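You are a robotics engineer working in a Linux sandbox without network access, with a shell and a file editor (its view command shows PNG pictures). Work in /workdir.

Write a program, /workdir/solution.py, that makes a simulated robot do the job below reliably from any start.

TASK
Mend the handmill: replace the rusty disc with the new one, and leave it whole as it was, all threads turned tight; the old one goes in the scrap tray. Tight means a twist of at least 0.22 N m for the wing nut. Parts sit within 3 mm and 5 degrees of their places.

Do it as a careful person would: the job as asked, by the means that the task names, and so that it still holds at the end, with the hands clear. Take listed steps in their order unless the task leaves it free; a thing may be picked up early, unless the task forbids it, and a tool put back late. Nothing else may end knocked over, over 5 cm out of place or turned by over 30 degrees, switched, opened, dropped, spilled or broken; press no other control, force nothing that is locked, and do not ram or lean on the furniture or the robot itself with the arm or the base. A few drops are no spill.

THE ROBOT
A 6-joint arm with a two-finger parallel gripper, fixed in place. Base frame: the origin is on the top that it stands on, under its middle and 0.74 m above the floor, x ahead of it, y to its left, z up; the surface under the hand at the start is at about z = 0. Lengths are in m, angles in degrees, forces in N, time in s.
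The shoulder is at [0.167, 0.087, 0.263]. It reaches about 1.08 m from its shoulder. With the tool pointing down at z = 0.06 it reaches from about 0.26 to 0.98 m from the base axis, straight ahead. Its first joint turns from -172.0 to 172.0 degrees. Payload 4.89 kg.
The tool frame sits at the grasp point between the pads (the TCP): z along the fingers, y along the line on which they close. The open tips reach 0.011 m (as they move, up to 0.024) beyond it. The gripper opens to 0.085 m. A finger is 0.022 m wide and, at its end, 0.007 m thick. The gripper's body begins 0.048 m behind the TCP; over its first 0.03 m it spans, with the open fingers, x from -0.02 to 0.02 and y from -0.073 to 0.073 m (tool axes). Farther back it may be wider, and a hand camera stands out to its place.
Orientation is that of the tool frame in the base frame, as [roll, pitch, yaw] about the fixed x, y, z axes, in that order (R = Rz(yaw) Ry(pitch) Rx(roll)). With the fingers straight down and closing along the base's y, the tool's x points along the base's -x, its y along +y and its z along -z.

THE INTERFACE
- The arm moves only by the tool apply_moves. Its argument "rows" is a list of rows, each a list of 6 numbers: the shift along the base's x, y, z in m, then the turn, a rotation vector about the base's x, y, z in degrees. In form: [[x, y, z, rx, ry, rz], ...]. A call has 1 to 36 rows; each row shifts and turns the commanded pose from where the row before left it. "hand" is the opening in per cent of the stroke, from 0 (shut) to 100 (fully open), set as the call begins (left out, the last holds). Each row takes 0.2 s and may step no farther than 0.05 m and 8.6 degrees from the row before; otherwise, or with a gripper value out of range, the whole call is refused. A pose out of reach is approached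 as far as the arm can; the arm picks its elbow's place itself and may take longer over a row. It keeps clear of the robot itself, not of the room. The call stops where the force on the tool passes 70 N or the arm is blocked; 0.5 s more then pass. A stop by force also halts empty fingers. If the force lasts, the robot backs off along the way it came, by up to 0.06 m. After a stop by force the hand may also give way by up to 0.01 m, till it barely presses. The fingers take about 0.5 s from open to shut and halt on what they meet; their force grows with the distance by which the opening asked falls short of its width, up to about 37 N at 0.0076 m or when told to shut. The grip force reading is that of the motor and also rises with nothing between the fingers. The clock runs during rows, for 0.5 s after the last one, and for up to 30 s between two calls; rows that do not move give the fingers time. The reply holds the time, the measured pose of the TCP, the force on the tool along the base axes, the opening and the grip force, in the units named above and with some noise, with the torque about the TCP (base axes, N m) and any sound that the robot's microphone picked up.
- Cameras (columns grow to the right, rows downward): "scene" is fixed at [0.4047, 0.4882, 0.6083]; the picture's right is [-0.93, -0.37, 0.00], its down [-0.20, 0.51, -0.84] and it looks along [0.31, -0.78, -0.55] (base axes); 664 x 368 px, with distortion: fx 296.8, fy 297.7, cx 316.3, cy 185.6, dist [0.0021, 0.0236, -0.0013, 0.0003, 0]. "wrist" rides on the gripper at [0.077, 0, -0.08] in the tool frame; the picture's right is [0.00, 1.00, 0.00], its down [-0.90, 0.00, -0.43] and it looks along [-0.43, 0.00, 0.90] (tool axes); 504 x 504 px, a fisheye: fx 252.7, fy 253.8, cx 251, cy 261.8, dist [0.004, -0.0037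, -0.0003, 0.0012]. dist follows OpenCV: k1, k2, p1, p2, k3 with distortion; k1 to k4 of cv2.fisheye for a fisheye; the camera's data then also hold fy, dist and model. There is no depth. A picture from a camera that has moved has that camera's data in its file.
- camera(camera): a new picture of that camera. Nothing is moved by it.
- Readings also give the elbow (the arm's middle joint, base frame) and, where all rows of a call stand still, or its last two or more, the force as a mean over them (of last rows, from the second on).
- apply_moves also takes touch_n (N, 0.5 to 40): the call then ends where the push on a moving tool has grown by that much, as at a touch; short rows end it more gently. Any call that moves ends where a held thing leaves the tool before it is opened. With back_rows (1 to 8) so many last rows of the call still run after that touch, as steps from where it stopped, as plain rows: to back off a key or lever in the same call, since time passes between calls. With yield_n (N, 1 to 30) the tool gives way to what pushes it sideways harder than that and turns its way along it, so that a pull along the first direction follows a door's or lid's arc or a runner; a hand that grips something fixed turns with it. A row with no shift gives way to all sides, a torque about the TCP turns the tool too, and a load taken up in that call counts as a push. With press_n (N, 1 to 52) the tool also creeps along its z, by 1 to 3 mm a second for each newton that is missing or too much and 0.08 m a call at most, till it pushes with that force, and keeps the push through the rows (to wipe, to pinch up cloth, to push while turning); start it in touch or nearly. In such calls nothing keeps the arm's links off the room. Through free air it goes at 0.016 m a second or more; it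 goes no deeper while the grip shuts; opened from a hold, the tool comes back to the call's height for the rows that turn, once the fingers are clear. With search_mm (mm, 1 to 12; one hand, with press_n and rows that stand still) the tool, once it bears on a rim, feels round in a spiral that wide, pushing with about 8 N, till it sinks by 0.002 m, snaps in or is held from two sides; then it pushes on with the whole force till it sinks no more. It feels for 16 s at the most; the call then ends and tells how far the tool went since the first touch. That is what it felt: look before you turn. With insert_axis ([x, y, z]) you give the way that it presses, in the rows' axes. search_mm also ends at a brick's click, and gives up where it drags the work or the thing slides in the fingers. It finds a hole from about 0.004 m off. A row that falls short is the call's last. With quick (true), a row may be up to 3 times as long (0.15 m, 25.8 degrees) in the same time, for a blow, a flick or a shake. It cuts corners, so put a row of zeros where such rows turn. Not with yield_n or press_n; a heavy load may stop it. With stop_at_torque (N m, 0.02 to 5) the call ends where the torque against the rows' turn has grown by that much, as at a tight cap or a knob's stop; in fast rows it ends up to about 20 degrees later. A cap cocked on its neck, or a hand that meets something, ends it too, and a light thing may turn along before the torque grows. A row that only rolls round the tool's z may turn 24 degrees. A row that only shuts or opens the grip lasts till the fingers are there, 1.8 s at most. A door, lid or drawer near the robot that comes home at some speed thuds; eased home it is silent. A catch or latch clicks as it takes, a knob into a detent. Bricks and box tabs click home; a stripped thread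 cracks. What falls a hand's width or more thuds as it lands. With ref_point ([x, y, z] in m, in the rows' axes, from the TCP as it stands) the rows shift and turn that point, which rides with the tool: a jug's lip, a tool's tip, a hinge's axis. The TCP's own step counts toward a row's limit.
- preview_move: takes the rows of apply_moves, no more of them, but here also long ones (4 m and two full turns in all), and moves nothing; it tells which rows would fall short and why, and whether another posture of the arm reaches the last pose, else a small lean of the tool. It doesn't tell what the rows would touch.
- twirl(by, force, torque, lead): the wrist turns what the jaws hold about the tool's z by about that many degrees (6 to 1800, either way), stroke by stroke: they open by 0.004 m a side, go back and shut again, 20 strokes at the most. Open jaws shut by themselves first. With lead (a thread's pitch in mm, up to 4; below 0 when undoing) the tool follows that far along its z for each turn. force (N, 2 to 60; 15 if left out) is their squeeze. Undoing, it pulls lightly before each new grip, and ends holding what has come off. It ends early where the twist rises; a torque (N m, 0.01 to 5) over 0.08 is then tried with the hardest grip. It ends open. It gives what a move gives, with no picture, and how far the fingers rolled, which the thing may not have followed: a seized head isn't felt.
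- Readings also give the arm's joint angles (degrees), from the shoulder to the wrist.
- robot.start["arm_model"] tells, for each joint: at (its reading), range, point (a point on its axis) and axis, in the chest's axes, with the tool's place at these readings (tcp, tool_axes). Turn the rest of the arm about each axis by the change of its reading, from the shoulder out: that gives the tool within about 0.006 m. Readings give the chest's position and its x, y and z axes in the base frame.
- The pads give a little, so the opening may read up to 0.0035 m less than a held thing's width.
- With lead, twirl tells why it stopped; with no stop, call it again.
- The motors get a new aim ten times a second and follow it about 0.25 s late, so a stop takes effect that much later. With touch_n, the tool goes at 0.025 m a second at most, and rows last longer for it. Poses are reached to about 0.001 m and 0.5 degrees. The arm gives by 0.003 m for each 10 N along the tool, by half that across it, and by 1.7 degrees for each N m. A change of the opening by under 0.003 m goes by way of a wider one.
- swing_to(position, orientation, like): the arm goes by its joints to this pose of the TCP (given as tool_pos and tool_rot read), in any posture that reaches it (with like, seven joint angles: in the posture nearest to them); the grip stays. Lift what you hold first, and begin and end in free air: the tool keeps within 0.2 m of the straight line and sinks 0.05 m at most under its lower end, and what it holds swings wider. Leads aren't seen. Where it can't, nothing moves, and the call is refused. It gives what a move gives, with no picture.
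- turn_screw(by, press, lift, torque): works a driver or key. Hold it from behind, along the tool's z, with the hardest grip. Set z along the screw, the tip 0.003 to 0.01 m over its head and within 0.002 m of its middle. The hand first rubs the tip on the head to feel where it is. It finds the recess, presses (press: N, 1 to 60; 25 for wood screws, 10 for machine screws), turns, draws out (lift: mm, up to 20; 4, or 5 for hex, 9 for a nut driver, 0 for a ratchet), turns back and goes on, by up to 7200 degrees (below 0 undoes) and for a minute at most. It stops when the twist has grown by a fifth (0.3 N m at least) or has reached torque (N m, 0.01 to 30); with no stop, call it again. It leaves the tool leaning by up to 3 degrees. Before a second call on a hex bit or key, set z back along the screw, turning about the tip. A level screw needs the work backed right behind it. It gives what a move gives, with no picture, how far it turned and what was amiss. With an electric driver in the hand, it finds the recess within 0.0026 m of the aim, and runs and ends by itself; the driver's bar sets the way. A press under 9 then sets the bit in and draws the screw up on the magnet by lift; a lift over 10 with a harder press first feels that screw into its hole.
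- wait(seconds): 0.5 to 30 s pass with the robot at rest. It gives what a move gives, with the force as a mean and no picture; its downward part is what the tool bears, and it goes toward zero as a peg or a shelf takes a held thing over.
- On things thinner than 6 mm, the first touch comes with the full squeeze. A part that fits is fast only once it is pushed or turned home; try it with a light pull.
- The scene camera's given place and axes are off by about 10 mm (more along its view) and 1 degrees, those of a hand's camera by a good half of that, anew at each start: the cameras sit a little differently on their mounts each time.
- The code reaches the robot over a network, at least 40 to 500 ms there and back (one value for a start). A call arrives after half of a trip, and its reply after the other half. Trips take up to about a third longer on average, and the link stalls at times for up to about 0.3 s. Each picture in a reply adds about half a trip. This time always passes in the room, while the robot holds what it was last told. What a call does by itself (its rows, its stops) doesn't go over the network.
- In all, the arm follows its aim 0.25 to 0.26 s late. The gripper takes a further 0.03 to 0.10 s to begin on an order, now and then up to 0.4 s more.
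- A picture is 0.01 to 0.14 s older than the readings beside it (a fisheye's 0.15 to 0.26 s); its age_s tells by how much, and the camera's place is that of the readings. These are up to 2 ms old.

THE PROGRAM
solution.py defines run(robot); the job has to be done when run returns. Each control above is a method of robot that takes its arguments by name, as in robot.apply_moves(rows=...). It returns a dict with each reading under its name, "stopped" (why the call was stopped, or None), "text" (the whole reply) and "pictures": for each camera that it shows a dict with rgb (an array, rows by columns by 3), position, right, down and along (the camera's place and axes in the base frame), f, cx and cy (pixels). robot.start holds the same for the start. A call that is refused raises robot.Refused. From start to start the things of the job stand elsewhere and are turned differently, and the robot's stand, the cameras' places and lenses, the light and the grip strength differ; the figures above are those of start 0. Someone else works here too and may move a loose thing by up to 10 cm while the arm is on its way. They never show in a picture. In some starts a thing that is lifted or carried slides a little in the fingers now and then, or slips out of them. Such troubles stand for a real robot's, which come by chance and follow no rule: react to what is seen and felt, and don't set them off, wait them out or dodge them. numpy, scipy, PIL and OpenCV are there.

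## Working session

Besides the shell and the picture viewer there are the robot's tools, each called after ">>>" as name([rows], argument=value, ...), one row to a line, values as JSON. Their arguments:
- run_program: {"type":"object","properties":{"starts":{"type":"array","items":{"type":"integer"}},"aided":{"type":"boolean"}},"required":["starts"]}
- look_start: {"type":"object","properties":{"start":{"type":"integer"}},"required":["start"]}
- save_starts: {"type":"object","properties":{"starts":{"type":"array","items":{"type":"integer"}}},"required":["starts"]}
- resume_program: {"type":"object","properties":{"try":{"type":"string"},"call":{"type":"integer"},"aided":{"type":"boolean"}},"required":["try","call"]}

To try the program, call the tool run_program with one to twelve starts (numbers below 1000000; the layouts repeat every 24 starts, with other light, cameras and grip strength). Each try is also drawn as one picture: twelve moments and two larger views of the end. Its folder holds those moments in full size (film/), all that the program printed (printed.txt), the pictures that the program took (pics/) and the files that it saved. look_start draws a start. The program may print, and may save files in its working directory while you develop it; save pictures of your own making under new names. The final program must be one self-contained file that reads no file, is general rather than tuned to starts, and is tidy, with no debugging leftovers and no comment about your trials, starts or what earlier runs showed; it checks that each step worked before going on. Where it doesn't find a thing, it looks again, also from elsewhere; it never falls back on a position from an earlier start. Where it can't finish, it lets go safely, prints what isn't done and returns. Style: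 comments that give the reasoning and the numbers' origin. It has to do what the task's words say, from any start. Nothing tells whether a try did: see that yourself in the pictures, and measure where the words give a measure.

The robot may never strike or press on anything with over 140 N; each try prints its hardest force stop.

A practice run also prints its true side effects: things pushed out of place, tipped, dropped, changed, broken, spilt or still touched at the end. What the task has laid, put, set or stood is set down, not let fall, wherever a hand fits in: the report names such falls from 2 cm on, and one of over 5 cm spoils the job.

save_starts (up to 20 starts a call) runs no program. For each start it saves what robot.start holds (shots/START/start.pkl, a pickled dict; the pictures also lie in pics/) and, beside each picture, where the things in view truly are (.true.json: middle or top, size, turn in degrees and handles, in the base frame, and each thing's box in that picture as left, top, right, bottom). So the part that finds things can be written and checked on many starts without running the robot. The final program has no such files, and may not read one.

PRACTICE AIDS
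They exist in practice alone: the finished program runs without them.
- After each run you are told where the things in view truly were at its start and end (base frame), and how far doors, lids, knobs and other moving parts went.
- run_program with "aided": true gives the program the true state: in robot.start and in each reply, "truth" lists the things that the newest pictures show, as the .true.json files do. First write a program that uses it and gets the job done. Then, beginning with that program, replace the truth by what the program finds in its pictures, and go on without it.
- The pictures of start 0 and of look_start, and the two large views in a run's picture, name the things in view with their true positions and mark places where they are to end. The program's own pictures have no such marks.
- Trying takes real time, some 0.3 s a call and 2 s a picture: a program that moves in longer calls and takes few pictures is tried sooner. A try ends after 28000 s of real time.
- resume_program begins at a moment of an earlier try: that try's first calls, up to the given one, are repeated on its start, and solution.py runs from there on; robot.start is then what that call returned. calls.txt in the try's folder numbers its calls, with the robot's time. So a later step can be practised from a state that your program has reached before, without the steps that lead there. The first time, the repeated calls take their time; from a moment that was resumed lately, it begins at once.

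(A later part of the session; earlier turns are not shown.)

>>> run_program(starts=[12008,12009,12010,12011,12012,12013,12014,12015,12017,12018,12019,12020])

```text
start 12008: the program ran to its end; ended at 907 s after 461 calls; force stops 0; side effects: none; picture: runs/063_start12008/film.png
truly, at the start (base frame, m): handmill body middle [0.36, -0.213, 0.07], turned 142.0 degrees; new disc middle [0.772, -0.344, 0.023], turned -100.0 degrees; mill yoke middle [0.366, -0.205, 0.117], turned 142.0 degrees; wing nut middle [0.416, -0.244, 0.14], turned 142.0 degrees; wing nut middle [0.315, -0.165, 0.14], turned 142.0 degrees; rusty disc middle [0.366, -0.205, 0.099], turned 142.0 degrees; scrap tray top [0.072, -0.278, 0.004], turned -170.0 degrees
truly, at the end (base frame, m): handmill body middle [0.359, -0.212, 0.07], turned 142.0 degrees; new disc middle [0.365, -0.204, 0.099], turned -129.0 degrees; mill yoke middle [0.366, -0.205, 0.117], turned 142.0 degrees; wing nut middle [0.416, -0.244, 0.14], turned 169.0 degrees; wing nut middle [0.315, -0.165, 0.14], turned -19.0 degrees; rusty disc middle [0.071, -0.281, 0.017], turned 90.0 degrees; scrap tray top [0.072, -0.278, 0.004], turned -170.0 degrees; scrap tray middle [0.072, -0.278, 0.014], turned -170.0 degrees
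A wing nut is turned tight with 0.65 N m.
A wing nut is turned tight with 0.58 N m.
The mill is mended.

start 12009: the program ran to its end; ended at 755 s after 456 calls; force stops 0; side effects: none; picture: runs/063_start12009/film.png
truly, at the start (base frame, m): handmill body middle [0.445, -0.071, 0.07], turned -10.0 degrees; new disc middle [0.283, 0.257, 0.023], turned 15.0 degrees; mill yoke middle [0.443, -0.081, 0.117], turned -10.0 degrees; wing nut middle [0.38, -0.069, 0.14], turned -10.0 degrees; wing nut middle [0.506, -0.092, 0.14], turned -10.0 degrees; rusty disc middle [0.443, -0.081, 0.099], turned -10.0 degrees; scrap tray top [0.643, -0.26, 0.004], turned -44.0 degrees
truly, at the end (base frame, m): handmill body middle [0.444, -0.07, 0.07], turned -11.0 degrees; new disc middle [0.443, -0.08, 0.099], turned -101.0 degrees; mill yoke middle [0.443, -0.081, 0.117], turned -11.0 degrees; wing nut middle [0.379, -0.068, 0.14], turned -178.0 degrees; wing nut middle [0.505, -0.092, 0.14], turned -170.0 degrees; rusty disc middle [0.645, -0.258, 0.017], turned 0.0 degrees; scrap tray top [0.643, -0.26, 0.004], turned -44.0 degrees; scrap tray middle [0.643, -0.26, 0.014], turned -44.0 degrees; mill leaflet middle [0.853, -0.066, 0.133], turned -41.0 degrees
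The yoke has slipped and is fetched again.
A wing nut is turned tight with 0.74 N m.
A wing nut is turned tight with 0.66 N m.
The mill is mended.

start 12010: the program ran to its end; ended at 764 s after 433 calls; force stops 0; side effects: none; picture: runs/063_start12010/film.png
truly, at the start (base frame, m): handmill body middle [0.371, -0.293, 0.07], turned -158.0 degrees; new disc middle [0.67, -0.317, 0.023], turned 24.0 degrees; mill yoke middle [0.368, -0.283, 0.117], turned -158.0 degrees; wing nut middle [0.427, -0.26, 0.14], turned -158.0 degrees; wing nut middle [0.308, -0.307, 0.14], turned -158.0 degrees; rusty disc middle [0.368, -0.283, 0.099], turned -158.0 degrees; scrap tray top [0.117, -0.284, 0.004], turned -165.0 degrees
truly, at the end (base frame, m): handmill body middle [0.371, -0.291, 0.07], turned -158.0 degrees; new disc middle [0.367, -0.283, 0.099], turned 21.0 degrees; mill yoke middle [0.366, -0.283, 0.117], turned -158.0 degrees; wing nut middle [0.427, -0.259, 0.14], turned -12.0 degrees; wing nut middle [0.308, -0.306, 0.14], turned 152.0 degrees; rusty disc middle [0.117, -0.285, 0.017], turned 150.0 degrees; scrap tray top [0.117, -0.284, 0.004], turned -165.0 degrees; scrap tray middle [0.117, -0.284, 0.014], turned -165.0 degrees; mill leaflet middle [0.089, -0.579, 0.133], turned 180.0 degrees
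A wing nut is turned tight with 0.60 N m.
A wing nut is turned tight with 0.63 N m.
The mill is mended.

start 12011: the program ran to its end; ended at 826 s after 438 calls; force stops 0; side effects: none; picture: runs/063_start12011/film.png
truly, at the start (base frame, m): handmill body middle [0.41, 0.21, 0.07], turned 27.0 degrees; new disc middle [0.072, 0.412, 0.023], turned -52.0 degrees; mill yoke middle [0.414, 0.201, 0.117], turned 27.0 degrees; wing nut middle [0.357, 0.173, 0.14], turned 27.0 degrees; wing nut middle [0.472, 0.23, 0.14], turned 27.0 degrees; rusty disc middle [0.414, 0.201, 0.099], turned 27.0 degrees; scrap tray top [0.674, 0.231, 0.004], turned 17.0 degrees; mill parts board middle [0.084, 0.36, 0.005], turned -9.0 degrees
truly, at the end (base frame, m): handmill body middle [0.409, 0.211, 0.07], turned 26.0 degrees; new disc middle [0.414, 0.202, 0.099], turned -63.0 degrees; mill yoke middle [0.414, 0.202, 0.117], turned 26.0 degrees; wing nut middle [0.356, 0.173, 0.14], turned 49.0 degrees; wing nut middle [0.471, 0.23, 0.14], turned -124.0 degrees; rusty disc middle [0.677, 0.231, 0.017], turned 30.0 degrees; scrap tray top [0.674, 0.231, 0.004], turned 17.0 degrees; scrap tray middle [0.674, 0.231, 0.014], turned 17.0 degrees; mill leaflet middle [0.709, 0.516, 0.133], turned -10.0 degrees
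A wing nut is turned tight with 0.60 N m.
A wing nut is turned tight with 0.65 N m.
The mill is mended.

start 12012: the program ran to its end; ended at 775 s after 443 calls; force stops 0; side effects: none; picture: runs/063_start12012/film.png
truly, at the start (base frame, m): handmill body middle [0.492, -0.132, 0.07], turned -74.0 degrees; new disc middle [0.438, 0.155, 0.023], turned -139.0 degrees; mill yoke middle [0.483, -0.135, 0.117], turned -74.0 degrees; wing nut middle [0.465, -0.074, 0.14], turned -74.0 degrees; wing nut middle [0.5, -0.197, 0.14], turned -74.0 degrees; rusty disc middle [0.483, -0.135, 0.099], turned -74.0 degrees; scrap tray top [0.715, -0.304, 0.004], turned -35.0 degrees
truly, at the end (base frame, m): handmill body middle [0.491, -0.132, 0.07], turned -73.0 degrees; new disc middle [0.482, -0.134, 0.099], turned -163.0 degrees; mill yoke middle [0.482, -0.134, 0.117], turned -73.0 degrees; wing nut middle [0.464, -0.073, 0.14], turned 12.0 degrees; wing nut middle [0.5, -0.196, 0.14], turned 177.0 degrees; rusty disc middle [0.716, -0.303, 0.017], turned -60.0 degrees; scrap tray top [0.715, -0.304, 0.004], turned -35.0 degrees; scrap tray middle [0.715, -0.304, 0.014], turned -35.0 degrees
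A wing nut is turned tight with 0.66 N m.
A wing nut is turned tight with 0.79 N m.
The mill is mended.

start 12013: the program ran to its end; ended at 864 s after 438 calls; force stops 0; side effects: none; picture: runs/063_start12013/film.png
truly, at the start (base frame, m): handmill body middle [0.507, -0.167, 0.07], turned -52.0 degrees; new disc middle [0.504, 0.086, 0.013], turned -136.0 degrees; mill yoke middle [0.499, -0.173, 0.117], turned -52.0 degrees; wing nut middle [0.46, -0.123, 0.14], turned -52.0 degrees; wing nut middle [0.539, -0.224, 0.14], turned -52.0 degrees; rusty disc middle [0.499, -0.173, 0.099], turned -52.0 degrees; scrap tray top [0.658, -0.372, 0.004], turned -31.0 degrees
truly, at the end (base frame, m): handmill body middle [0.507, -0.167, 0.07], turned -52.0 degrees; new disc middle [0.499, -0.173, 0.099], turned 129.0 degrees; mill yoke middle [0.499, -0.172, 0.117], turned -52.0 degrees; wing nut middle [0.459, -0.123, 0.14], turned -176.0 degrees; wing nut middle [0.539, -0.223, 0.14], turned 179.0 degrees; rusty disc middle [0.659, -0.374, 0.017], turned -60.0 degrees; scrap tray top [0.658, -0.372, 0.004], turned -31.0 degrees; scrap tray middle [0.658, -0.372, 0.014], turned -31.0 degrees; mill leaflet middle [0.87, -0.113, 0.133], turned -36.0 degrees
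A wing nut is turned tight with 0.65 N m.
A wing nut is turned tight with 0.67 N m.
The mill is mended.

start 12014: the program ran to its end; ended at 844 s after 464 calls; force stops 0; side effects: none; picture: runs/063_start12014/film.png
truly, at the start (base frame, m): handmill body middle [0.268, -0.346, 0.07], turned -70.0 degrees; new disc middle [0.427, -0.024, 0.023], turned 69.0 degrees; mill yoke middle [0.258, -0.349, 0.117], turned -70.0 degrees; wing nut middle [0.236, -0.289, 0.14], turned -70.0 degrees; wing nut middle [0.28, -0.41, 0.14], turned -70.0 degrees; rusty disc middle [0.258, -0.349, 0.099], turned -70.0 degrees; scrap tray top [0.212, -0.625, 0.004], turned -73.0 degrees; scrap tray middle [0.212, -0.625, 0.014], turned -73.0 degrees
truly, at the end (base frame, m): handmill body middle [0.268, -0.346, 0.07], turned -70.0 degrees; new disc middle [0.259, -0.349, 0.099], turned 21.0 degrees; mill yoke middle [0.259, -0.35, 0.117], turned -70.0 degrees; wing nut middle [0.236, -0.289, 0.14], turned -45.0 degrees; wing nut middle [0.281, -0.409, 0.14], turned 140.0 degrees; rusty disc middle [0.211, -0.626, 0.017], turned -60.0 degrees; scrap tray top [0.212, -0.625, 0.004], turned -73.0 degrees; scrap tray middle [0.212, -0.625, 0.014], turned -73.0 degrees; mill leaflet middle [0.564, -0.628, 0.133], turned -94.0 degrees
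A wing nut is turned tight with 0.69 N m.
A wing nut is turned tight with 0.74 N m.
The mill is mended.

start 12015: the program ran to its end; ended at 878 s after 507 calls; force stops 0; side effects: none; picture: runs/063_start12015/film.png
truly, at the start (base frame, m): handmill body middle [0.349, -0.082, 0.07], turned -135.0 degrees; new disc middle [0.566, -0.002, 0.013], turned 45.0 degrees; mill yoke middle [0.342, -0.075, 0.117], turned -135.0 degrees; wing nut middle [0.387, -0.03, 0.14], turned -135.0 degrees; wing nut middle [0.297, -0.121, 0.14], turned -135.0 degrees; rusty disc middle [0.342, -0.075, 0.099], turned -135.0 degrees; scrap tray top [0.21, -0.269, 0.004], turned -155.0 degrees; mill parts board middle [0.633, 0.273, 0.005], turned -150.0 degrees; mill leaflet middle [0.442, -0.358, 0.133], turned -132.0 degrees
truly, at the end (base frame, m): handmill body middle [0.348, -0.082, 0.07], turned -135.0 degrees; new disc middle [0.341, -0.074, 0.099], turned -45.0 degrees; mill yoke middle [0.341, -0.074, 0.117], turned -135.0 degrees; wing nut middle [0.386, -0.029, 0.14], turned 14.0 degrees; wing nut middle [0.296, -0.12, 0.14], turned 165.0 degrees; rusty disc middle [0.209, -0.27, 0.017], turned -180.0 degrees; scrap tray top [0.21, -0.269, 0.004], turned -155.0 degrees; mill leaflet middle [0.442, -0.358, 0.133], turned -132.0 degrees; mill parts board middle [0.633, 0.273, 0.005], turned -150.0 degrees
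A wing nut is turned tight with 0.66 N m.
A wing nut is turned tight with 0.53 N m.
The mill is mended.

start 12017: the program ran to its end; ended at 857 s after 524 calls; force stops 0; side effects: none; picture: runs/063_start12017/film.png
truly, at the start (base frame, m): handmill body middle [0.375, -0.295, 0.07], turned 171.0 degrees; new disc middle [0.663, -0.384, 0.023], turned -149.0 degrees; mill yoke middle [0.376, -0.285, 0.117], turned 171.0 degrees; wing nut middle [0.44, -0.296, 0.14], turned 171.0 degrees; wing nut middle [0.313, -0.275, 0.14], turned 171.0 degrees; rusty disc middle [0.376, -0.285, 0.099], turned 171.0 degrees; scrap tray top [0.12, -0.267, 0.004], turned 159.0 degrees; mill parts board middle [0.706, -0.254, 0.005], turned -169.0 degrees
truly, at the end (base frame, m): handmill body middle [0.374, -0.294, 0.07], turned 170.0 degrees; new disc middle [0.376, -0.285, 0.099], turned 171.0 degrees; mill yoke middle [0.375, -0.283, 0.117], turned 170.0 degrees; wing nut middle [0.438, -0.295, 0.14], turned -17.0 degrees; wing nut middle [0.312, -0.273, 0.14], turned -32.0 degrees; rusty disc middle [0.114, -0.281, 0.017], turned 90.0 degrees; scrap tray top [0.12, -0.267, 0.004], turned 159.0 degrees; mill leaflet middle [0.156, -0.571, 0.133], turned 176.0 degrees; scrap tray middle [0.12, -0.267, 0.014], turned 159.0 degrees
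A wing nut is turned tight with 0.61 N m.
A wing nut is turned tight with 0.70 N m.
The mill is mended.

start 12018: the program ran to its end; ended at 773 s after 456 calls; force stops 0; side effects: none; picture: runs/063_start12018/film.png
truly, at the start (base frame, m): handmill body middle [0.425, -0.317, 0.07], turned 180.0 degrees; new disc middle [0.669, -0.339, 0.023], turned 36.0 degrees; mill yoke middle [0.425, -0.307, 0.117], turned 180.0 degrees; wing nut middle [0.489, -0.307, 0.14], turned 180.0 degrees; wing nut middle [0.361, -0.307, 0.14], turned 180.0 degrees; rusty disc middle [0.425, -0.307, 0.099], turned 180.0 degrees; scrap tray top [0.147, -0.286, 0.004], turned -145.0 degrees; scrap tray middle [0.147, -0.286, 0.014], turned -145.0 degrees; mill leaflet middle [0.048, -0.555, 0.133], turned 172.0 degrees
truly, at the end (base frame, m): handmill body middle [0.425, -0.317, 0.07], turned 180.0 degrees; new disc middle [0.426, -0.307, 0.099], turned 0.0 degrees; mill yoke middle [0.424, -0.307, 0.117], turned 180.0 degrees; wing nut middle [0.489, -0.307, 0.14], turned 171.0 degrees; wing nut middle [0.361, -0.306, 0.14], turned -26.0 degrees; rusty disc middle [0.149, -0.288, 0.017], turned 90.0 degrees; scrap tray top [0.147, -0.286, 0.004], turned -145.0 degrees; scrap tray middle [0.147, -0.286, 0.014], turned -145.0 degrees; mill leaflet middle [0.048, -0.555, 0.133], turned 172.0 degrees
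A wing nut is turned tight with 0.56 N m.
A wing nut is turned tight with 0.62 N m.
The mill is mended.

start 12019: the program ran to its end; ended at 821 s after 461 calls; force stops 0; side effects: none; picture: runs/063_start12019/film.png
truly, at the start (base frame, m): handmill body middle [0.376, -0.199, 0.07], turned 166.0 degrees; new disc middle [0.646, -0.35, 0.023], turned 99.0 degrees; mill yoke middle [0.379, -0.19, 0.117], turned 166.0 degrees; wing nut middle [0.441, -0.205, 0.14], turned 166.0 degrees; wing nut middle [0.317, -0.174, 0.14], turned 166.0 degrees; rusty disc middle [0.379, -0.19, 0.099], turned 166.0 degrees; scrap tray top [0.125, -0.281, 0.004], turned 175.0 degrees
truly, at the end (base frame, m): handmill body middle [0.376, -0.199, 0.07], turned 165.0 degrees; new disc middle [0.379, -0.189, 0.099], turned 76.0 degrees; mill yoke middle [0.378, -0.19, 0.117], turned 166.0 degrees; wing nut middle [0.44, -0.205, 0.14], turned 172.0 degrees; wing nut middle [0.316, -0.173, 0.14], turned -20.0 degrees; rusty disc middle [0.124, -0.282, 0.017], turned 90.0 degrees; scrap tray top [0.125, -0.281, 0.004], turned 175.0 degrees; scrap tray middle [0.125, -0.281, 0.014], turned 175.0 degrees; mill leaflet middle [0.069, -0.538, 0.133], turned 164.0 degrees
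The new disc has slipped and is fetched again.
A wing nut is turned tight with 0.63 N m.
A wing nut is turned tight with 0.65 N m.
The mill is mended.

start 12020: the program ran to its end; ended at 777 s after 429 calls; force stops 0; side effects: none; picture: runs/063_start12020/film.png
truly, at the start (base frame, m): handmill body middle [0.39, -0.192, 0.07], turned -177.0 degrees; new disc middle [0.611, -0.199, 0.023], turned 10.0 degrees; mill yoke middle [0.389, -0.182, 0.117], turned -177.0 degrees; wing nut middle [0.453, -0.179, 0.14], turned -177.0 degrees; wing nut middle [0.325, -0.185, 0.14], turned -177.0 degrees; rusty disc middle [0.389, -0.182, 0.099], turned -177.0 degrees; scrap tray top [0.159, -0.302, 0.004], turned -162.0 degrees
truly, at the end (base frame, m): handmill body middle [0.389, -0.191, 0.07], turned -178.0 degrees; new disc middle [0.388, -0.181, 0.099], turned 3.0 degrees; mill yoke middle [0.389, -0.182, 0.117], turned -177.0 degrees; wing nut middle [0.453, -0.178, 0.14], turned 0.0 degrees; wing nut middle [0.325, -0.184, 0.14], turned -17.0 degrees; rusty disc middle [0.159, -0.303, 0.017], turned 60.0 degrees; scrap tray top [0.159, -0.302, 0.004], turned -162.0 degrees; scrap tray middle [0.159, -0.302, 0.014], turned -162.0 degrees; mill leaflet middle [0.129, -0.532, 0.133], turned -175.0 degrees
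A wing nut is turned tight with 0.56 N m.
A wing nut is turned tight with 0.67 N m.
The mill is mended.
```

View /workdir/runs/063_start12019/film.png

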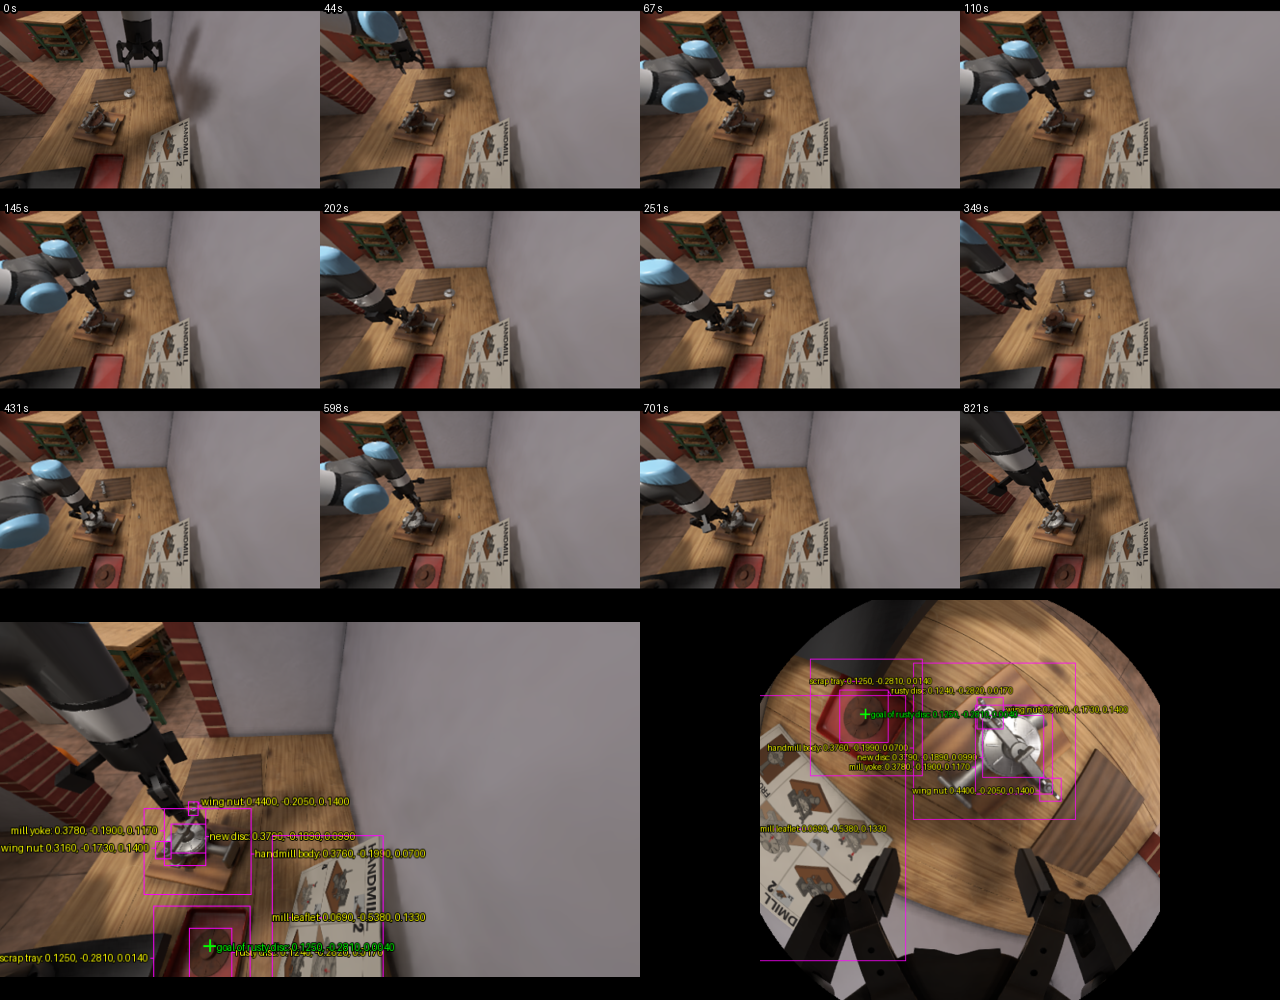

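View /workdir/runs/063_start12009/film.png

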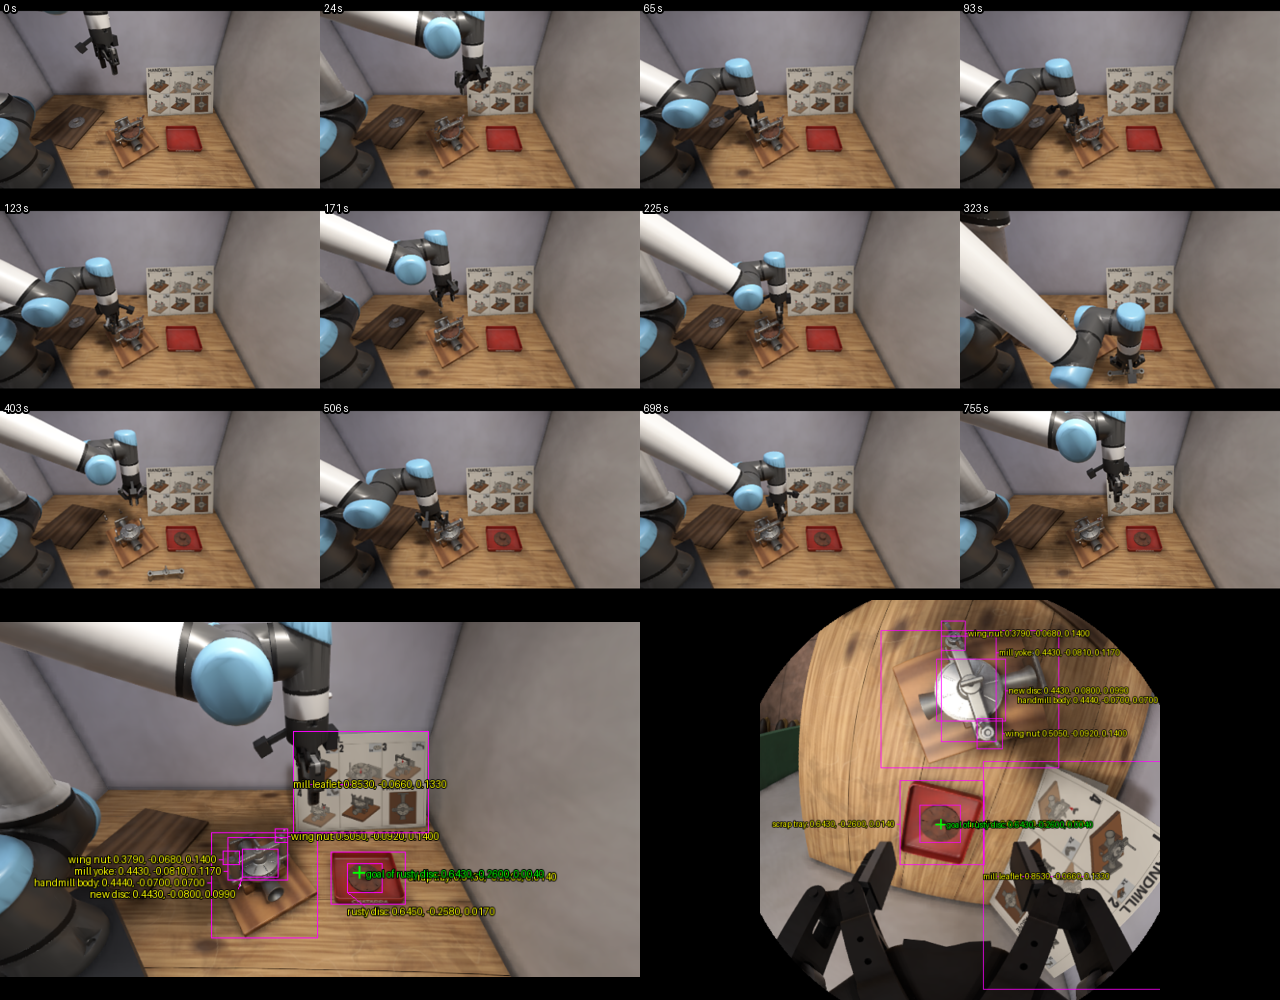

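>>> run_program(starts=[12016])

```text
start 12016: the program ran to its end; ended at 767 s after 435 calls; force stops 0; side effects: none; picture: runs/064_start12016/film.png
truly, at the start (base frame, m): handmill body middle [0.143, 0.537, 0.07], turned 47.0 degrees; new disc middle [0.029, 0.409, 0.018], turned 36.0 degrees; mill yoke middle [0.15, 0.53, 0.117], turned 47.0 degrees; wing nut middle [0.107, 0.483, 0.14], turned 47.0 degrees; wing nut middle [0.194, 0.577, 0.14], turned 47.0 degrees; rusty disc middle [0.15, 0.53, 0.099], turned 47.0 degrees; scrap tray top [0.355, 0.678, 0.004], turned 55.0 degrees
truly, at the end (base frame, m): handmill body middle [0.142, 0.536, 0.07], turned 47.0 degrees; new disc middle [0.15, 0.53, 0.099], turned 48.0 degrees; mill yoke middle [0.149, 0.529, 0.117], turned 47.0 degrees; wing nut middle [0.107, 0.482, 0.14], turned 110.0 degrees; wing nut middle [0.193, 0.577, 0.14], turned -127.0 degrees; rusty disc middle [0.357, 0.677, 0.017], turned 59.0 degrees; scrap tray top [0.355, 0.678, 0.004], turned 55.0 degrees; scrap tray middle [0.355, 0.678, 0.014], turned 55.0 degrees; mill leaflet middle [0.152, 0.909, 0.133], turned 42.0 degrees
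A wing nut is turned tight with 0.62 N m.
A wing nut is turned tight with 0.52 N m.
The mill is mended.
```

View /workdir/runs/064_start12016/film.png

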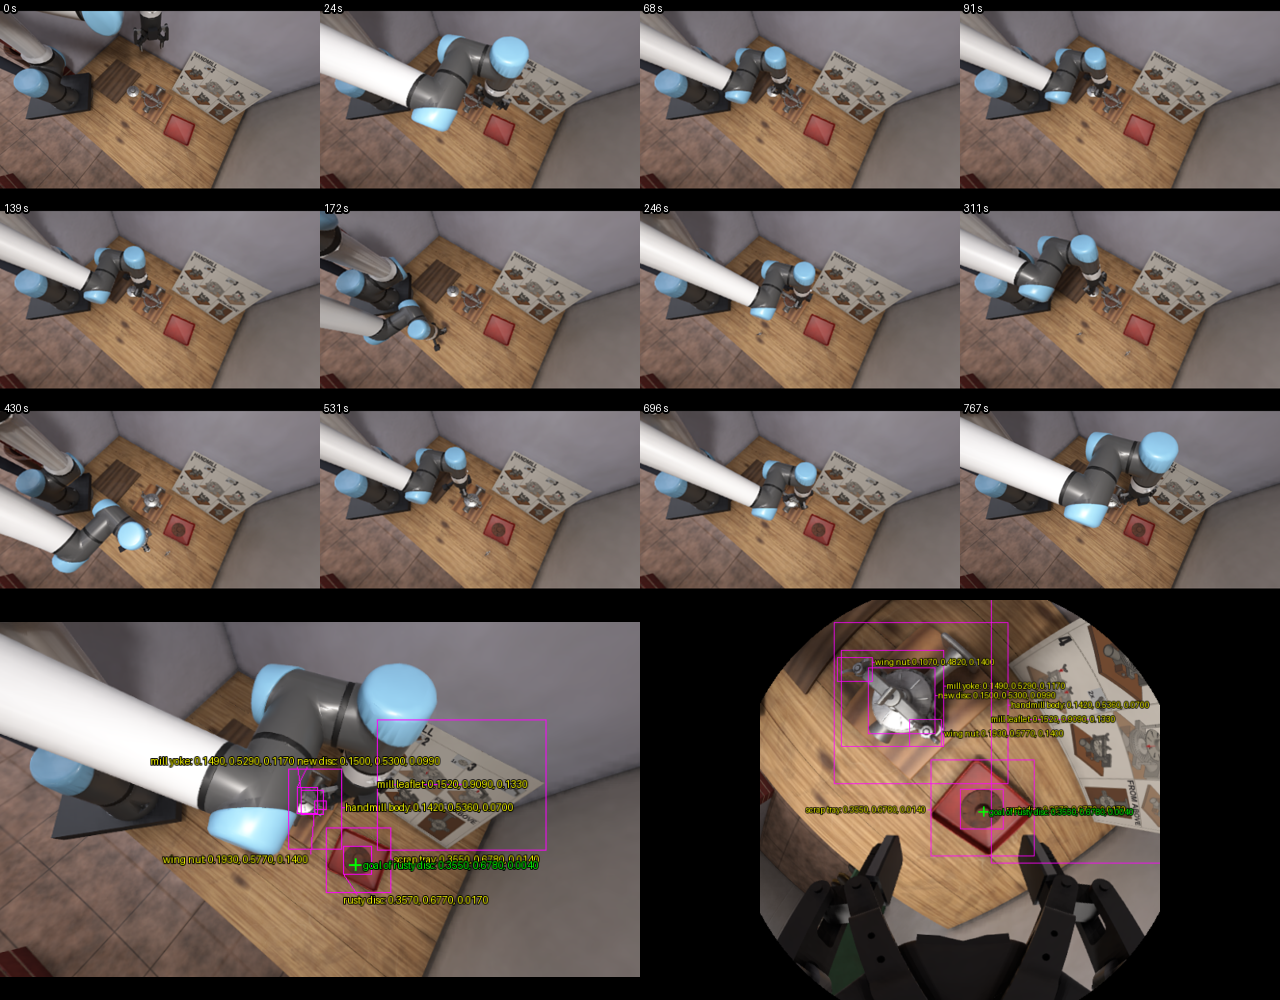

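>>> run_program(starts=[12021,12022,12023,12040,12064,12088,12112,12136,8570,8186,7346,12024])

```text
start 12021: the program ran to its end; ended at 795 s after 444 calls; force stops 0; side effects: none; picture: runs/065_start12021/film.png
truly, at the start (base frame, m): handmill body middle [0.478, -0.142, 0.07], turned -80.0 degrees; new disc middle [0.437, 0.183, 0.023], turned 99.0 degrees; mill yoke middle [0.468, -0.144, 0.117], turned -80.0 degrees; wing nut middle [0.457, -0.081, 0.14], turned -80.0 degrees; wing nut middle [0.479, -0.207, 0.14], turned -80.0 degrees; rusty disc middle [0.468, -0.144, 0.099], turned -80.0 degrees; scrap tray top [0.722, -0.327, 0.004], turned -52.0 degrees; mill leaflet middle [0.885, -0.098, 0.133], turned -37.0 degrees
truly, at the end (base frame, m): handmill body middle [0.478, -0.141, 0.07], turned -80.0 degrees; new disc middle [0.469, -0.143, 0.099], turned 10.0 degrees; mill yoke middle [0.468, -0.143, 0.117], turned -80.0 degrees; wing nut middle [0.457, -0.08, 0.14], turned -174.0 degrees; wing nut middle [0.479, -0.206, 0.14], turned -2.0 degrees; rusty disc middle [0.722, -0.328, 0.017], turned -60.0 degrees; scrap tray top [0.722, -0.327, 0.004], turned -52.0 degrees; scrap tray middle [0.722, -0.327, 0.014], turned -52.0 degrees
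A wing nut is turned tight with 0.76 N m.
A wing nut is turned tight with 0.73 N m.
The mill is mended.

start 12022: the program ran to its end; ended at 776 s after 467 calls; force stops 0; side effects: none; picture: runs/065_start12022/film.png
truly, at the start (base frame, m): handmill body middle [0.327, -0.312, 0.07], turned 165.0 degrees; new disc middle [0.672, -0.25, 0.023], turned -137.0 degrees; mill yoke middle [0.33, -0.302, 0.117], turned 165.0 degrees; wing nut middle [0.392, -0.319, 0.14], turned 165.0 degrees; wing nut middle [0.268, -0.286, 0.14], turned 165.0 degrees; rusty disc middle [0.33, -0.302, 0.099], turned 165.0 degrees; scrap tray top [0.085, -0.289, 0.004], turned 171.0 degrees; mill leaflet middle [0.083, -0.575, 0.133], turned 178.0 degrees
truly, at the end (base frame, m): handmill body middle [0.327, -0.311, 0.07], turned 165.0 degrees; new disc middle [0.329, -0.302, 0.099], turned 165.0 degrees; mill yoke middle [0.33, -0.302, 0.117], turned 165.0 degrees; wing nut middle [0.391, -0.318, 0.14], turned 159.0 degrees; wing nut middle [0.268, -0.284, 0.14], turned -36.0 degrees; rusty disc middle [0.086, -0.289, 0.017], turned 76.0 degrees; scrap tray top [0.085, -0.289, 0.004], turned 171.0 degrees; scrap tray middle [0.085, -0.289, 0.014], turned 171.0 degrees; mill leaflet middle [0.083, -0.575, 0.133], turned 178.0 degrees
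The rusty disc has slipped and is fetched again.
The yoke has slipped and is fetched again.
A wing nut is turned tight with 0.67 N m.
A wing nut is turned tight with 0.67 N m.
The mill is mended.

start 12023: the program ran to its end; ended at 943 s after 441 calls; force stops 0; side effects: none; picture: runs/065_start12023/film.png
truly, at the start (base frame, m): handmill body middle [0.36, -0.264, 0.07], turned -162.0 degrees; new disc middle [0.695, -0.359, 0.023], turned -85.0 degrees; mill yoke middle [0.357, -0.255, 0.117], turned -162.0 degrees; wing nut middle [0.418, -0.235, 0.14], turned -162.0 degrees; wing nut middle [0.296, -0.275, 0.14], turned -162.0 degrees; rusty disc middle [0.357, -0.255, 0.099], turned -162.0 degrees; scrap tray top [0.115, -0.286, 0.004], turned 177.0 degrees; mill parts board middle [0.726, -0.279, 0.005], turned 161.0 degrees
truly, at the end (base frame, m): handmill body middle [0.358, -0.263, 0.07], turned -163.0 degrees; new disc middle [0.356, -0.254, 0.099], turned -73.0 degrees; mill yoke middle [0.356, -0.253, 0.117], turned -163.0 degrees; wing nut middle [0.416, -0.235, 0.14], turned 151.0 degrees; wing nut middle [0.294, -0.272, 0.14], turned 147.0 degrees; rusty disc middle [0.114, -0.286, 0.017], turned 90.0 degrees; scrap tray top [0.115, -0.286, 0.004], turned 177.0 degrees; mill leaflet middle [0.161, -0.55, 0.133], turned 179.0 degrees; scrap tray middle [0.115, -0.286, 0.014], turned 177.0 degrees
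A wing nut is turned tight with 0.69 N m.
A wing nut is turned tight with 0.52 N m.
The mill is mended.

start 12040: the simulator could not run this start; take another

start 12064: the simulator could not run this start; take another

start 12088: the program ran to its end; ended at 797 s after 464 calls; force stops 0; side effects: none; picture: runs/065_start12088/film.png
truly, at the start (base frame, m): handmill body middle [0.143, 0.537, 0.07], turned 47.0 degrees; new disc middle [0.029, 0.409, 0.018], turned 36.0 degrees; mill yoke middle [0.15, 0.53, 0.117], turned 47.0 degrees; wing nut middle [0.107, 0.483, 0.14], turned 47.0 degrees; wing nut middle [0.194, 0.577, 0.14], turned 47.0 degrees; rusty disc middle [0.15, 0.53, 0.099], turned 47.0 degrees; scrap tray top [0.355, 0.678, 0.004], turned 55.0 degrees; scrap tray middle [0.355, 0.678, 0.014], turned 55.0 degrees
truly, at the end (base frame, m): handmill body middle [0.143, 0.536, 0.07], turned 47.0 degrees; new disc middle [0.15, 0.529, 0.099], turned 48.0 degrees; mill yoke middle [0.151, 0.529, 0.117], turned 47.0 degrees; wing nut middle [0.106, 0.482, 0.14], turned 96.0 degrees; wing nut middle [0.193, 0.576, 0.14], turned -75.0 degrees; rusty disc middle [0.353, 0.679, 0.017], turned 16.0 degrees; scrap tray top [0.355, 0.678, 0.004], turned 55.0 degrees; scrap tray middle [0.355, 0.678, 0.014], turned 55.0 degrees; mill leaflet middle [0.152, 0.909, 0.133], turned 42.0 degrees
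The rusty disc has slipped and is fetched again.
The rusty disc has slipped and is fetched again.
A wing nut is turned tight with 0.59 N m.
A wing nut is turned tight with 0.65 N m.
The mill is mended.

start 12112: the simulator could not run this start; take another

start 12136: the simulator could not run this start; take another

start 8570: the program ran to its end; ended at 925 s after 439 calls; force stops 0; side effects: none; picture: runs/065_start8570/film.png
truly, at the start (base frame, m): handmill body middle [0.164, 0.495, 0.07], turned 45.0 degrees; new disc middle [0.041, 0.358, 0.013], turned 9.0 degrees; mill yoke middle [0.171, 0.488, 0.117], turned 45.0 degrees; wing nut middle [0.126, 0.443, 0.14], turned 45.0 degrees; wing nut middle [0.217, 0.533, 0.14], turned 45.0 degrees; rusty disc middle [0.171, 0.488, 0.099], turned 45.0 degrees; scrap tray top [0.333, 0.689, 0.004], turned 18.0 degrees
truly, at the end (base frame, m): handmill body middle [0.164, 0.495, 0.07], turned 45.0 degrees; new disc middle [0.171, 0.487, 0.099], turned 44.0 degrees; mill yoke middle [0.172, 0.488, 0.117], turned 45.0 degrees; wing nut middle [0.126, 0.442, 0.14], turned 103.0 degrees; wing nut middle [0.217, 0.532, 0.14], turned -80.0 degrees; rusty disc middle [0.334, 0.688, 0.017], turned 60.0 degrees; scrap tray top [0.333, 0.689, 0.004], turned 18.0 degrees; scrap tray middle [0.333, 0.689, 0.014], turned 18.0 degrees; mill leaflet middle [0.12, 0.926, 0.133], turned 38.0 degrees
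A wing nut is turned tight with 0.66 N m.
A wing nut is turned tight with 0.65 N m.
The mill is mended.

start 8186: the program ran to its end; ended at 836 s after 435 calls; force stops 0; side effects: none; picture: runs/065_start8186/film.png
truly, at the start (base frame, m): handmill body middle [0.164, 0.495, 0.07], turned 45.0 degrees; new disc middle [0.041, 0.358, 0.013], turned 9.0 degrees; mill yoke middle [0.171, 0.488, 0.117], turned 45.0 degrees; wing nut middle [0.126, 0.443, 0.14], turned 45.0 degrees; wing nut middle [0.217, 0.533, 0.14], turned 45.0 degrees; rusty disc middle [0.171, 0.488, 0.099], turned 45.0 degrees; scrap tray top [0.333, 0.689, 0.004], turned 18.0 degrees
truly, at the end (base frame, m): handmill body middle [0.164, 0.495, 0.07], turned 45.0 degrees; new disc middle [0.171, 0.488, 0.099], turned -45.0 degrees; mill yoke middle [0.17, 0.489, 0.117], turned 45.0 degrees; wing nut middle [0.125, 0.443, 0.14], turned 102.0 degrees; wing nut middle [0.216, 0.533, 0.14], turned -78.0 degrees; rusty disc middle [0.334, 0.687, 0.017], turned 60.0 degrees; scrap tray top [0.333, 0.689, 0.004], turned 18.0 degrees; scrap tray middle [0.333, 0.689, 0.014], turned 18.0 degrees; mill leaflet middle [0.12, 0.926, 0.133], turned 38.0 degrees
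A wing nut is turned tight with 0.62 N m.
A wing nut is turned tight with 0.67 N m.
The mill is mended.

start 7346: the program ran to its end; ended at 936 s after 453 calls; force stops 0; side effects: none; picture: runs/065_start7346/film.png
truly, at the start (base frame, m): handmill body middle [0.166, 0.496, 0.07], turned 45.0 degrees; new disc middle [0.043, 0.36, 0.013], turned 9.0 degrees; mill yoke middle [0.173, 0.489, 0.117], turned 45.0 degrees; wing nut middle [0.127, 0.444, 0.14], turned 45.0 degrees; wing nut middle [0.218, 0.534, 0.14], turned 45.0 degrees; rusty disc middle [0.173, 0.489, 0.099], turned 45.0 degrees; scrap tray top [0.335, 0.69, 0.004], turned 18.0 degrees; mill parts board middle [-0.141, 0.286, 0.005], turned 45.0 degrees
truly, at the end (base frame, m): handmill body middle [0.165, 0.496, 0.07], turned 45.0 degrees; new disc middle [0.173, 0.489, 0.099], turned 45.0 degrees; mill yoke middle [0.173, 0.49, 0.117], turned 45.0 degrees; wing nut middle [0.127, 0.444, 0.14], turned 103.0 degrees; wing nut middle [0.218, 0.534, 0.14], turned -81.0 degrees; rusty disc middle [0.335, 0.692, 0.017], turned 59.0 degrees; scrap tray top [0.335, 0.69, 0.004], turned 18.0 degrees; scrap tray middle [0.335, 0.69, 0.014], turned 18.0 degrees; mill leaflet middle [0.122, 0.927, 0.133], turned 38.0 degrees
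A wing nut is turned tight with 0.66 N m.
A wing nut is turned tight with 0.71 N m.
The mill is mended.

start 12024: the program ran to its end; ended at 869 s after 537 calls; force stops 0; side effects: none; picture: runs/065_start12024/film.png
truly, at the start (base frame, m): handmill body middle [0.326, -0.073, 0.07], turned -172.0 degrees; new disc middle [0.732, 0.078, 0.023], turned 100.0 degrees; mill yoke middle [0.325, -0.064, 0.117], turned -172.0 degrees; wing nut middle [0.388, -0.054, 0.14], turned -172.0 degrees; wing nut middle [0.261, -0.073, 0.14], turned -172.0 degrees; rusty disc middle [0.325, -0.064, 0.099], turned -172.0 degrees; scrap tray top [0.109, -0.283, 0.004], turned -164.0 degrees; mill leaflet middle [0.314, -0.506, 0.133], turned -136.0 degrees
truly, at the end (base frame, m): handmill body middle [0.354, -0.081, 0.07], turned -174.0 degrees; new disc middle [0.353, -0.071, 0.099], turned 5.0 degrees; mill yoke middle [0.354, -0.071, 0.117], turned -174.0 degrees; wing nut middle [0.576, 0.035, 0.018], turned -100.0 degrees; wing nut middle [0.417, -0.065, 0.14], turned 8.0 degrees; rusty disc middle [0.115, -0.28, 0.017], turned 30.0 degrees; mill parts board middle [0.669, 0.076, 0.005], turned -113.0 degrees
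The wing nut has slipped and is fetched again.
A wing nut is turned tight with 0.53 N m.
Stopped, as the arm cannot get to where it has to go. Not done: screw a wing nut tight, leave the mill whole in its place.
```

View /workdir/runs/065_start12024/film.png

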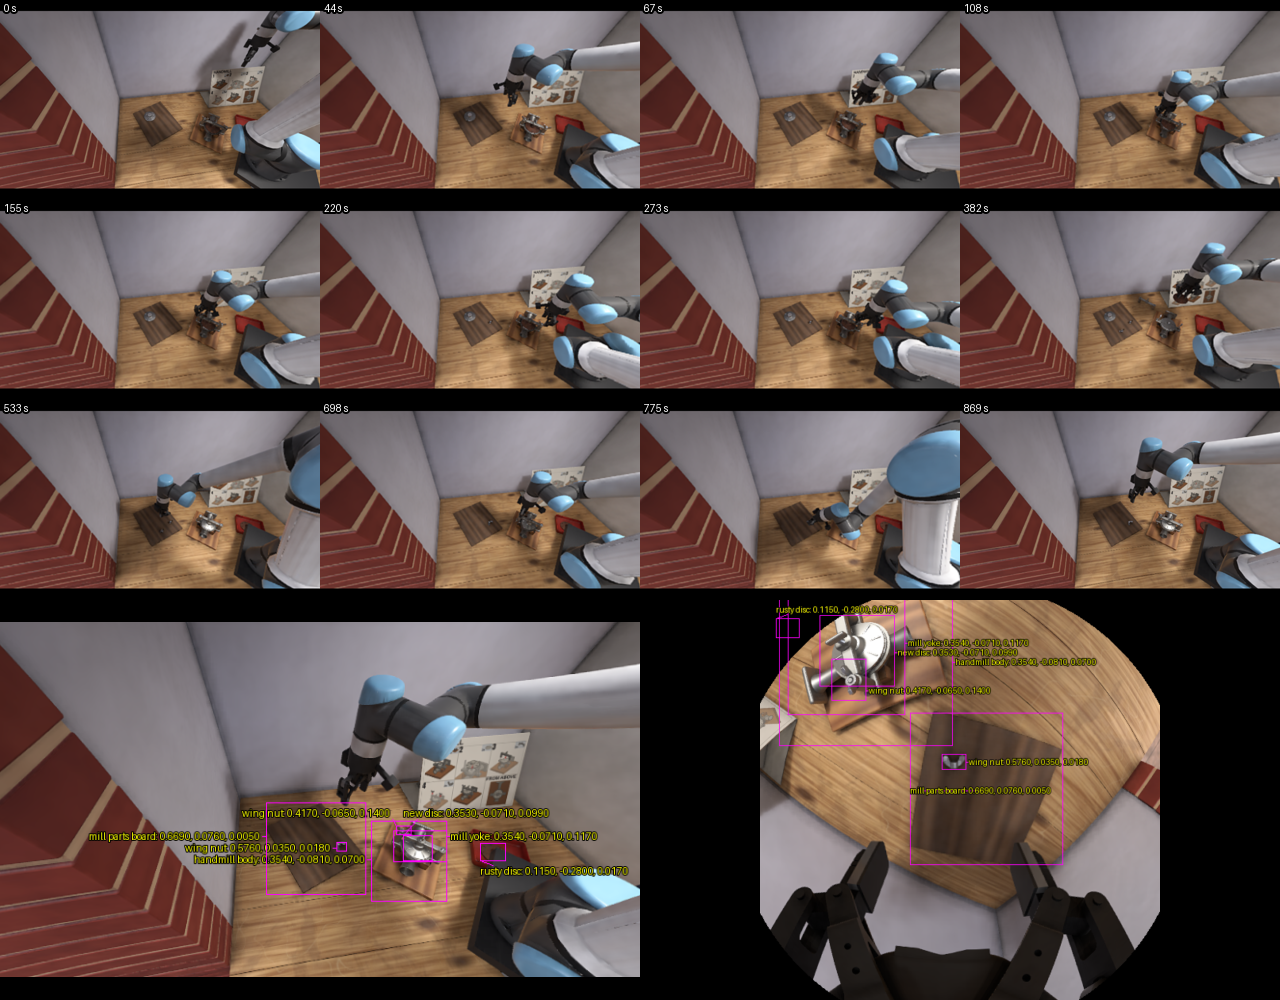

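```bash
cd /workdir/runs/065_start12024; ls; ls pics | tail -20; tail -40 calls.txt | cut -c1-420; cat printed.txt
```

```text
calls.txt
film
film.png
pics
printed.txt
solution.py
541_wrist.json
541_wrist.png
544_wrist.json
544_wrist.png
555_wrist.json
555_wrist.png
558_wrist.json
558_wrist.png
561_wrist.json
561_wrist.png
564_wrist.json
564_wrist.png
574_wrist.json
574_wrist.png
577_wrist.json
577_wrist.png
580_wrist.json
580_wrist.png
584_wrist.json
584_wrist.png
498 820.8 s apply_moves
499 822.2 s apply_moves
500 823.5 s apply_moves
501 823.8 s preview_move
502 826.9 s apply_moves
503 827.1 s camera
504 827.4 s preview_move
505 828.9 s apply_moves
506 829.1 s camera
507 831.1 s preview_move
508 834.4 s apply_moves
509 834.6 s camera
510 834.9 s preview_move
511 836.5 s apply_moves
512 836.6 s camera
513 837.7 s preview_move
514 837.9 s preview_move
515 840.2 s apply_moves
516 842.3 s apply_moves
517 843.1 s apply_moves
518 844.5 s apply_moves
519 845.8 s apply_moves
520 846.3 s preview_move
521 849.2 s apply_moves
522 849.4 s camera
523 849.8 s preview_move
524 851.2 s apply_moves
525 851.4 s camera
526 853.3 s preview_move
527 856.5 s apply_moves
528 856.8 s camera
529 857.1 s preview_move
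530 858.6 s apply_moves
531 858.8 s camera
532 859.9 s preview_move
533 860.1 s preview_move
534 862.2 s apply_moves
535 866.1 s apply_moves
536 867.2 s apply_moves
537 869.2 s apply_moves
The wing nut has slipped and is fetched again.
A wing nut is turned tight with 0.53 N m.
Stopped, as the arm cannot get to where it has to go. Not done: screw a wing nut tight, leave the mill whole in its place.
```

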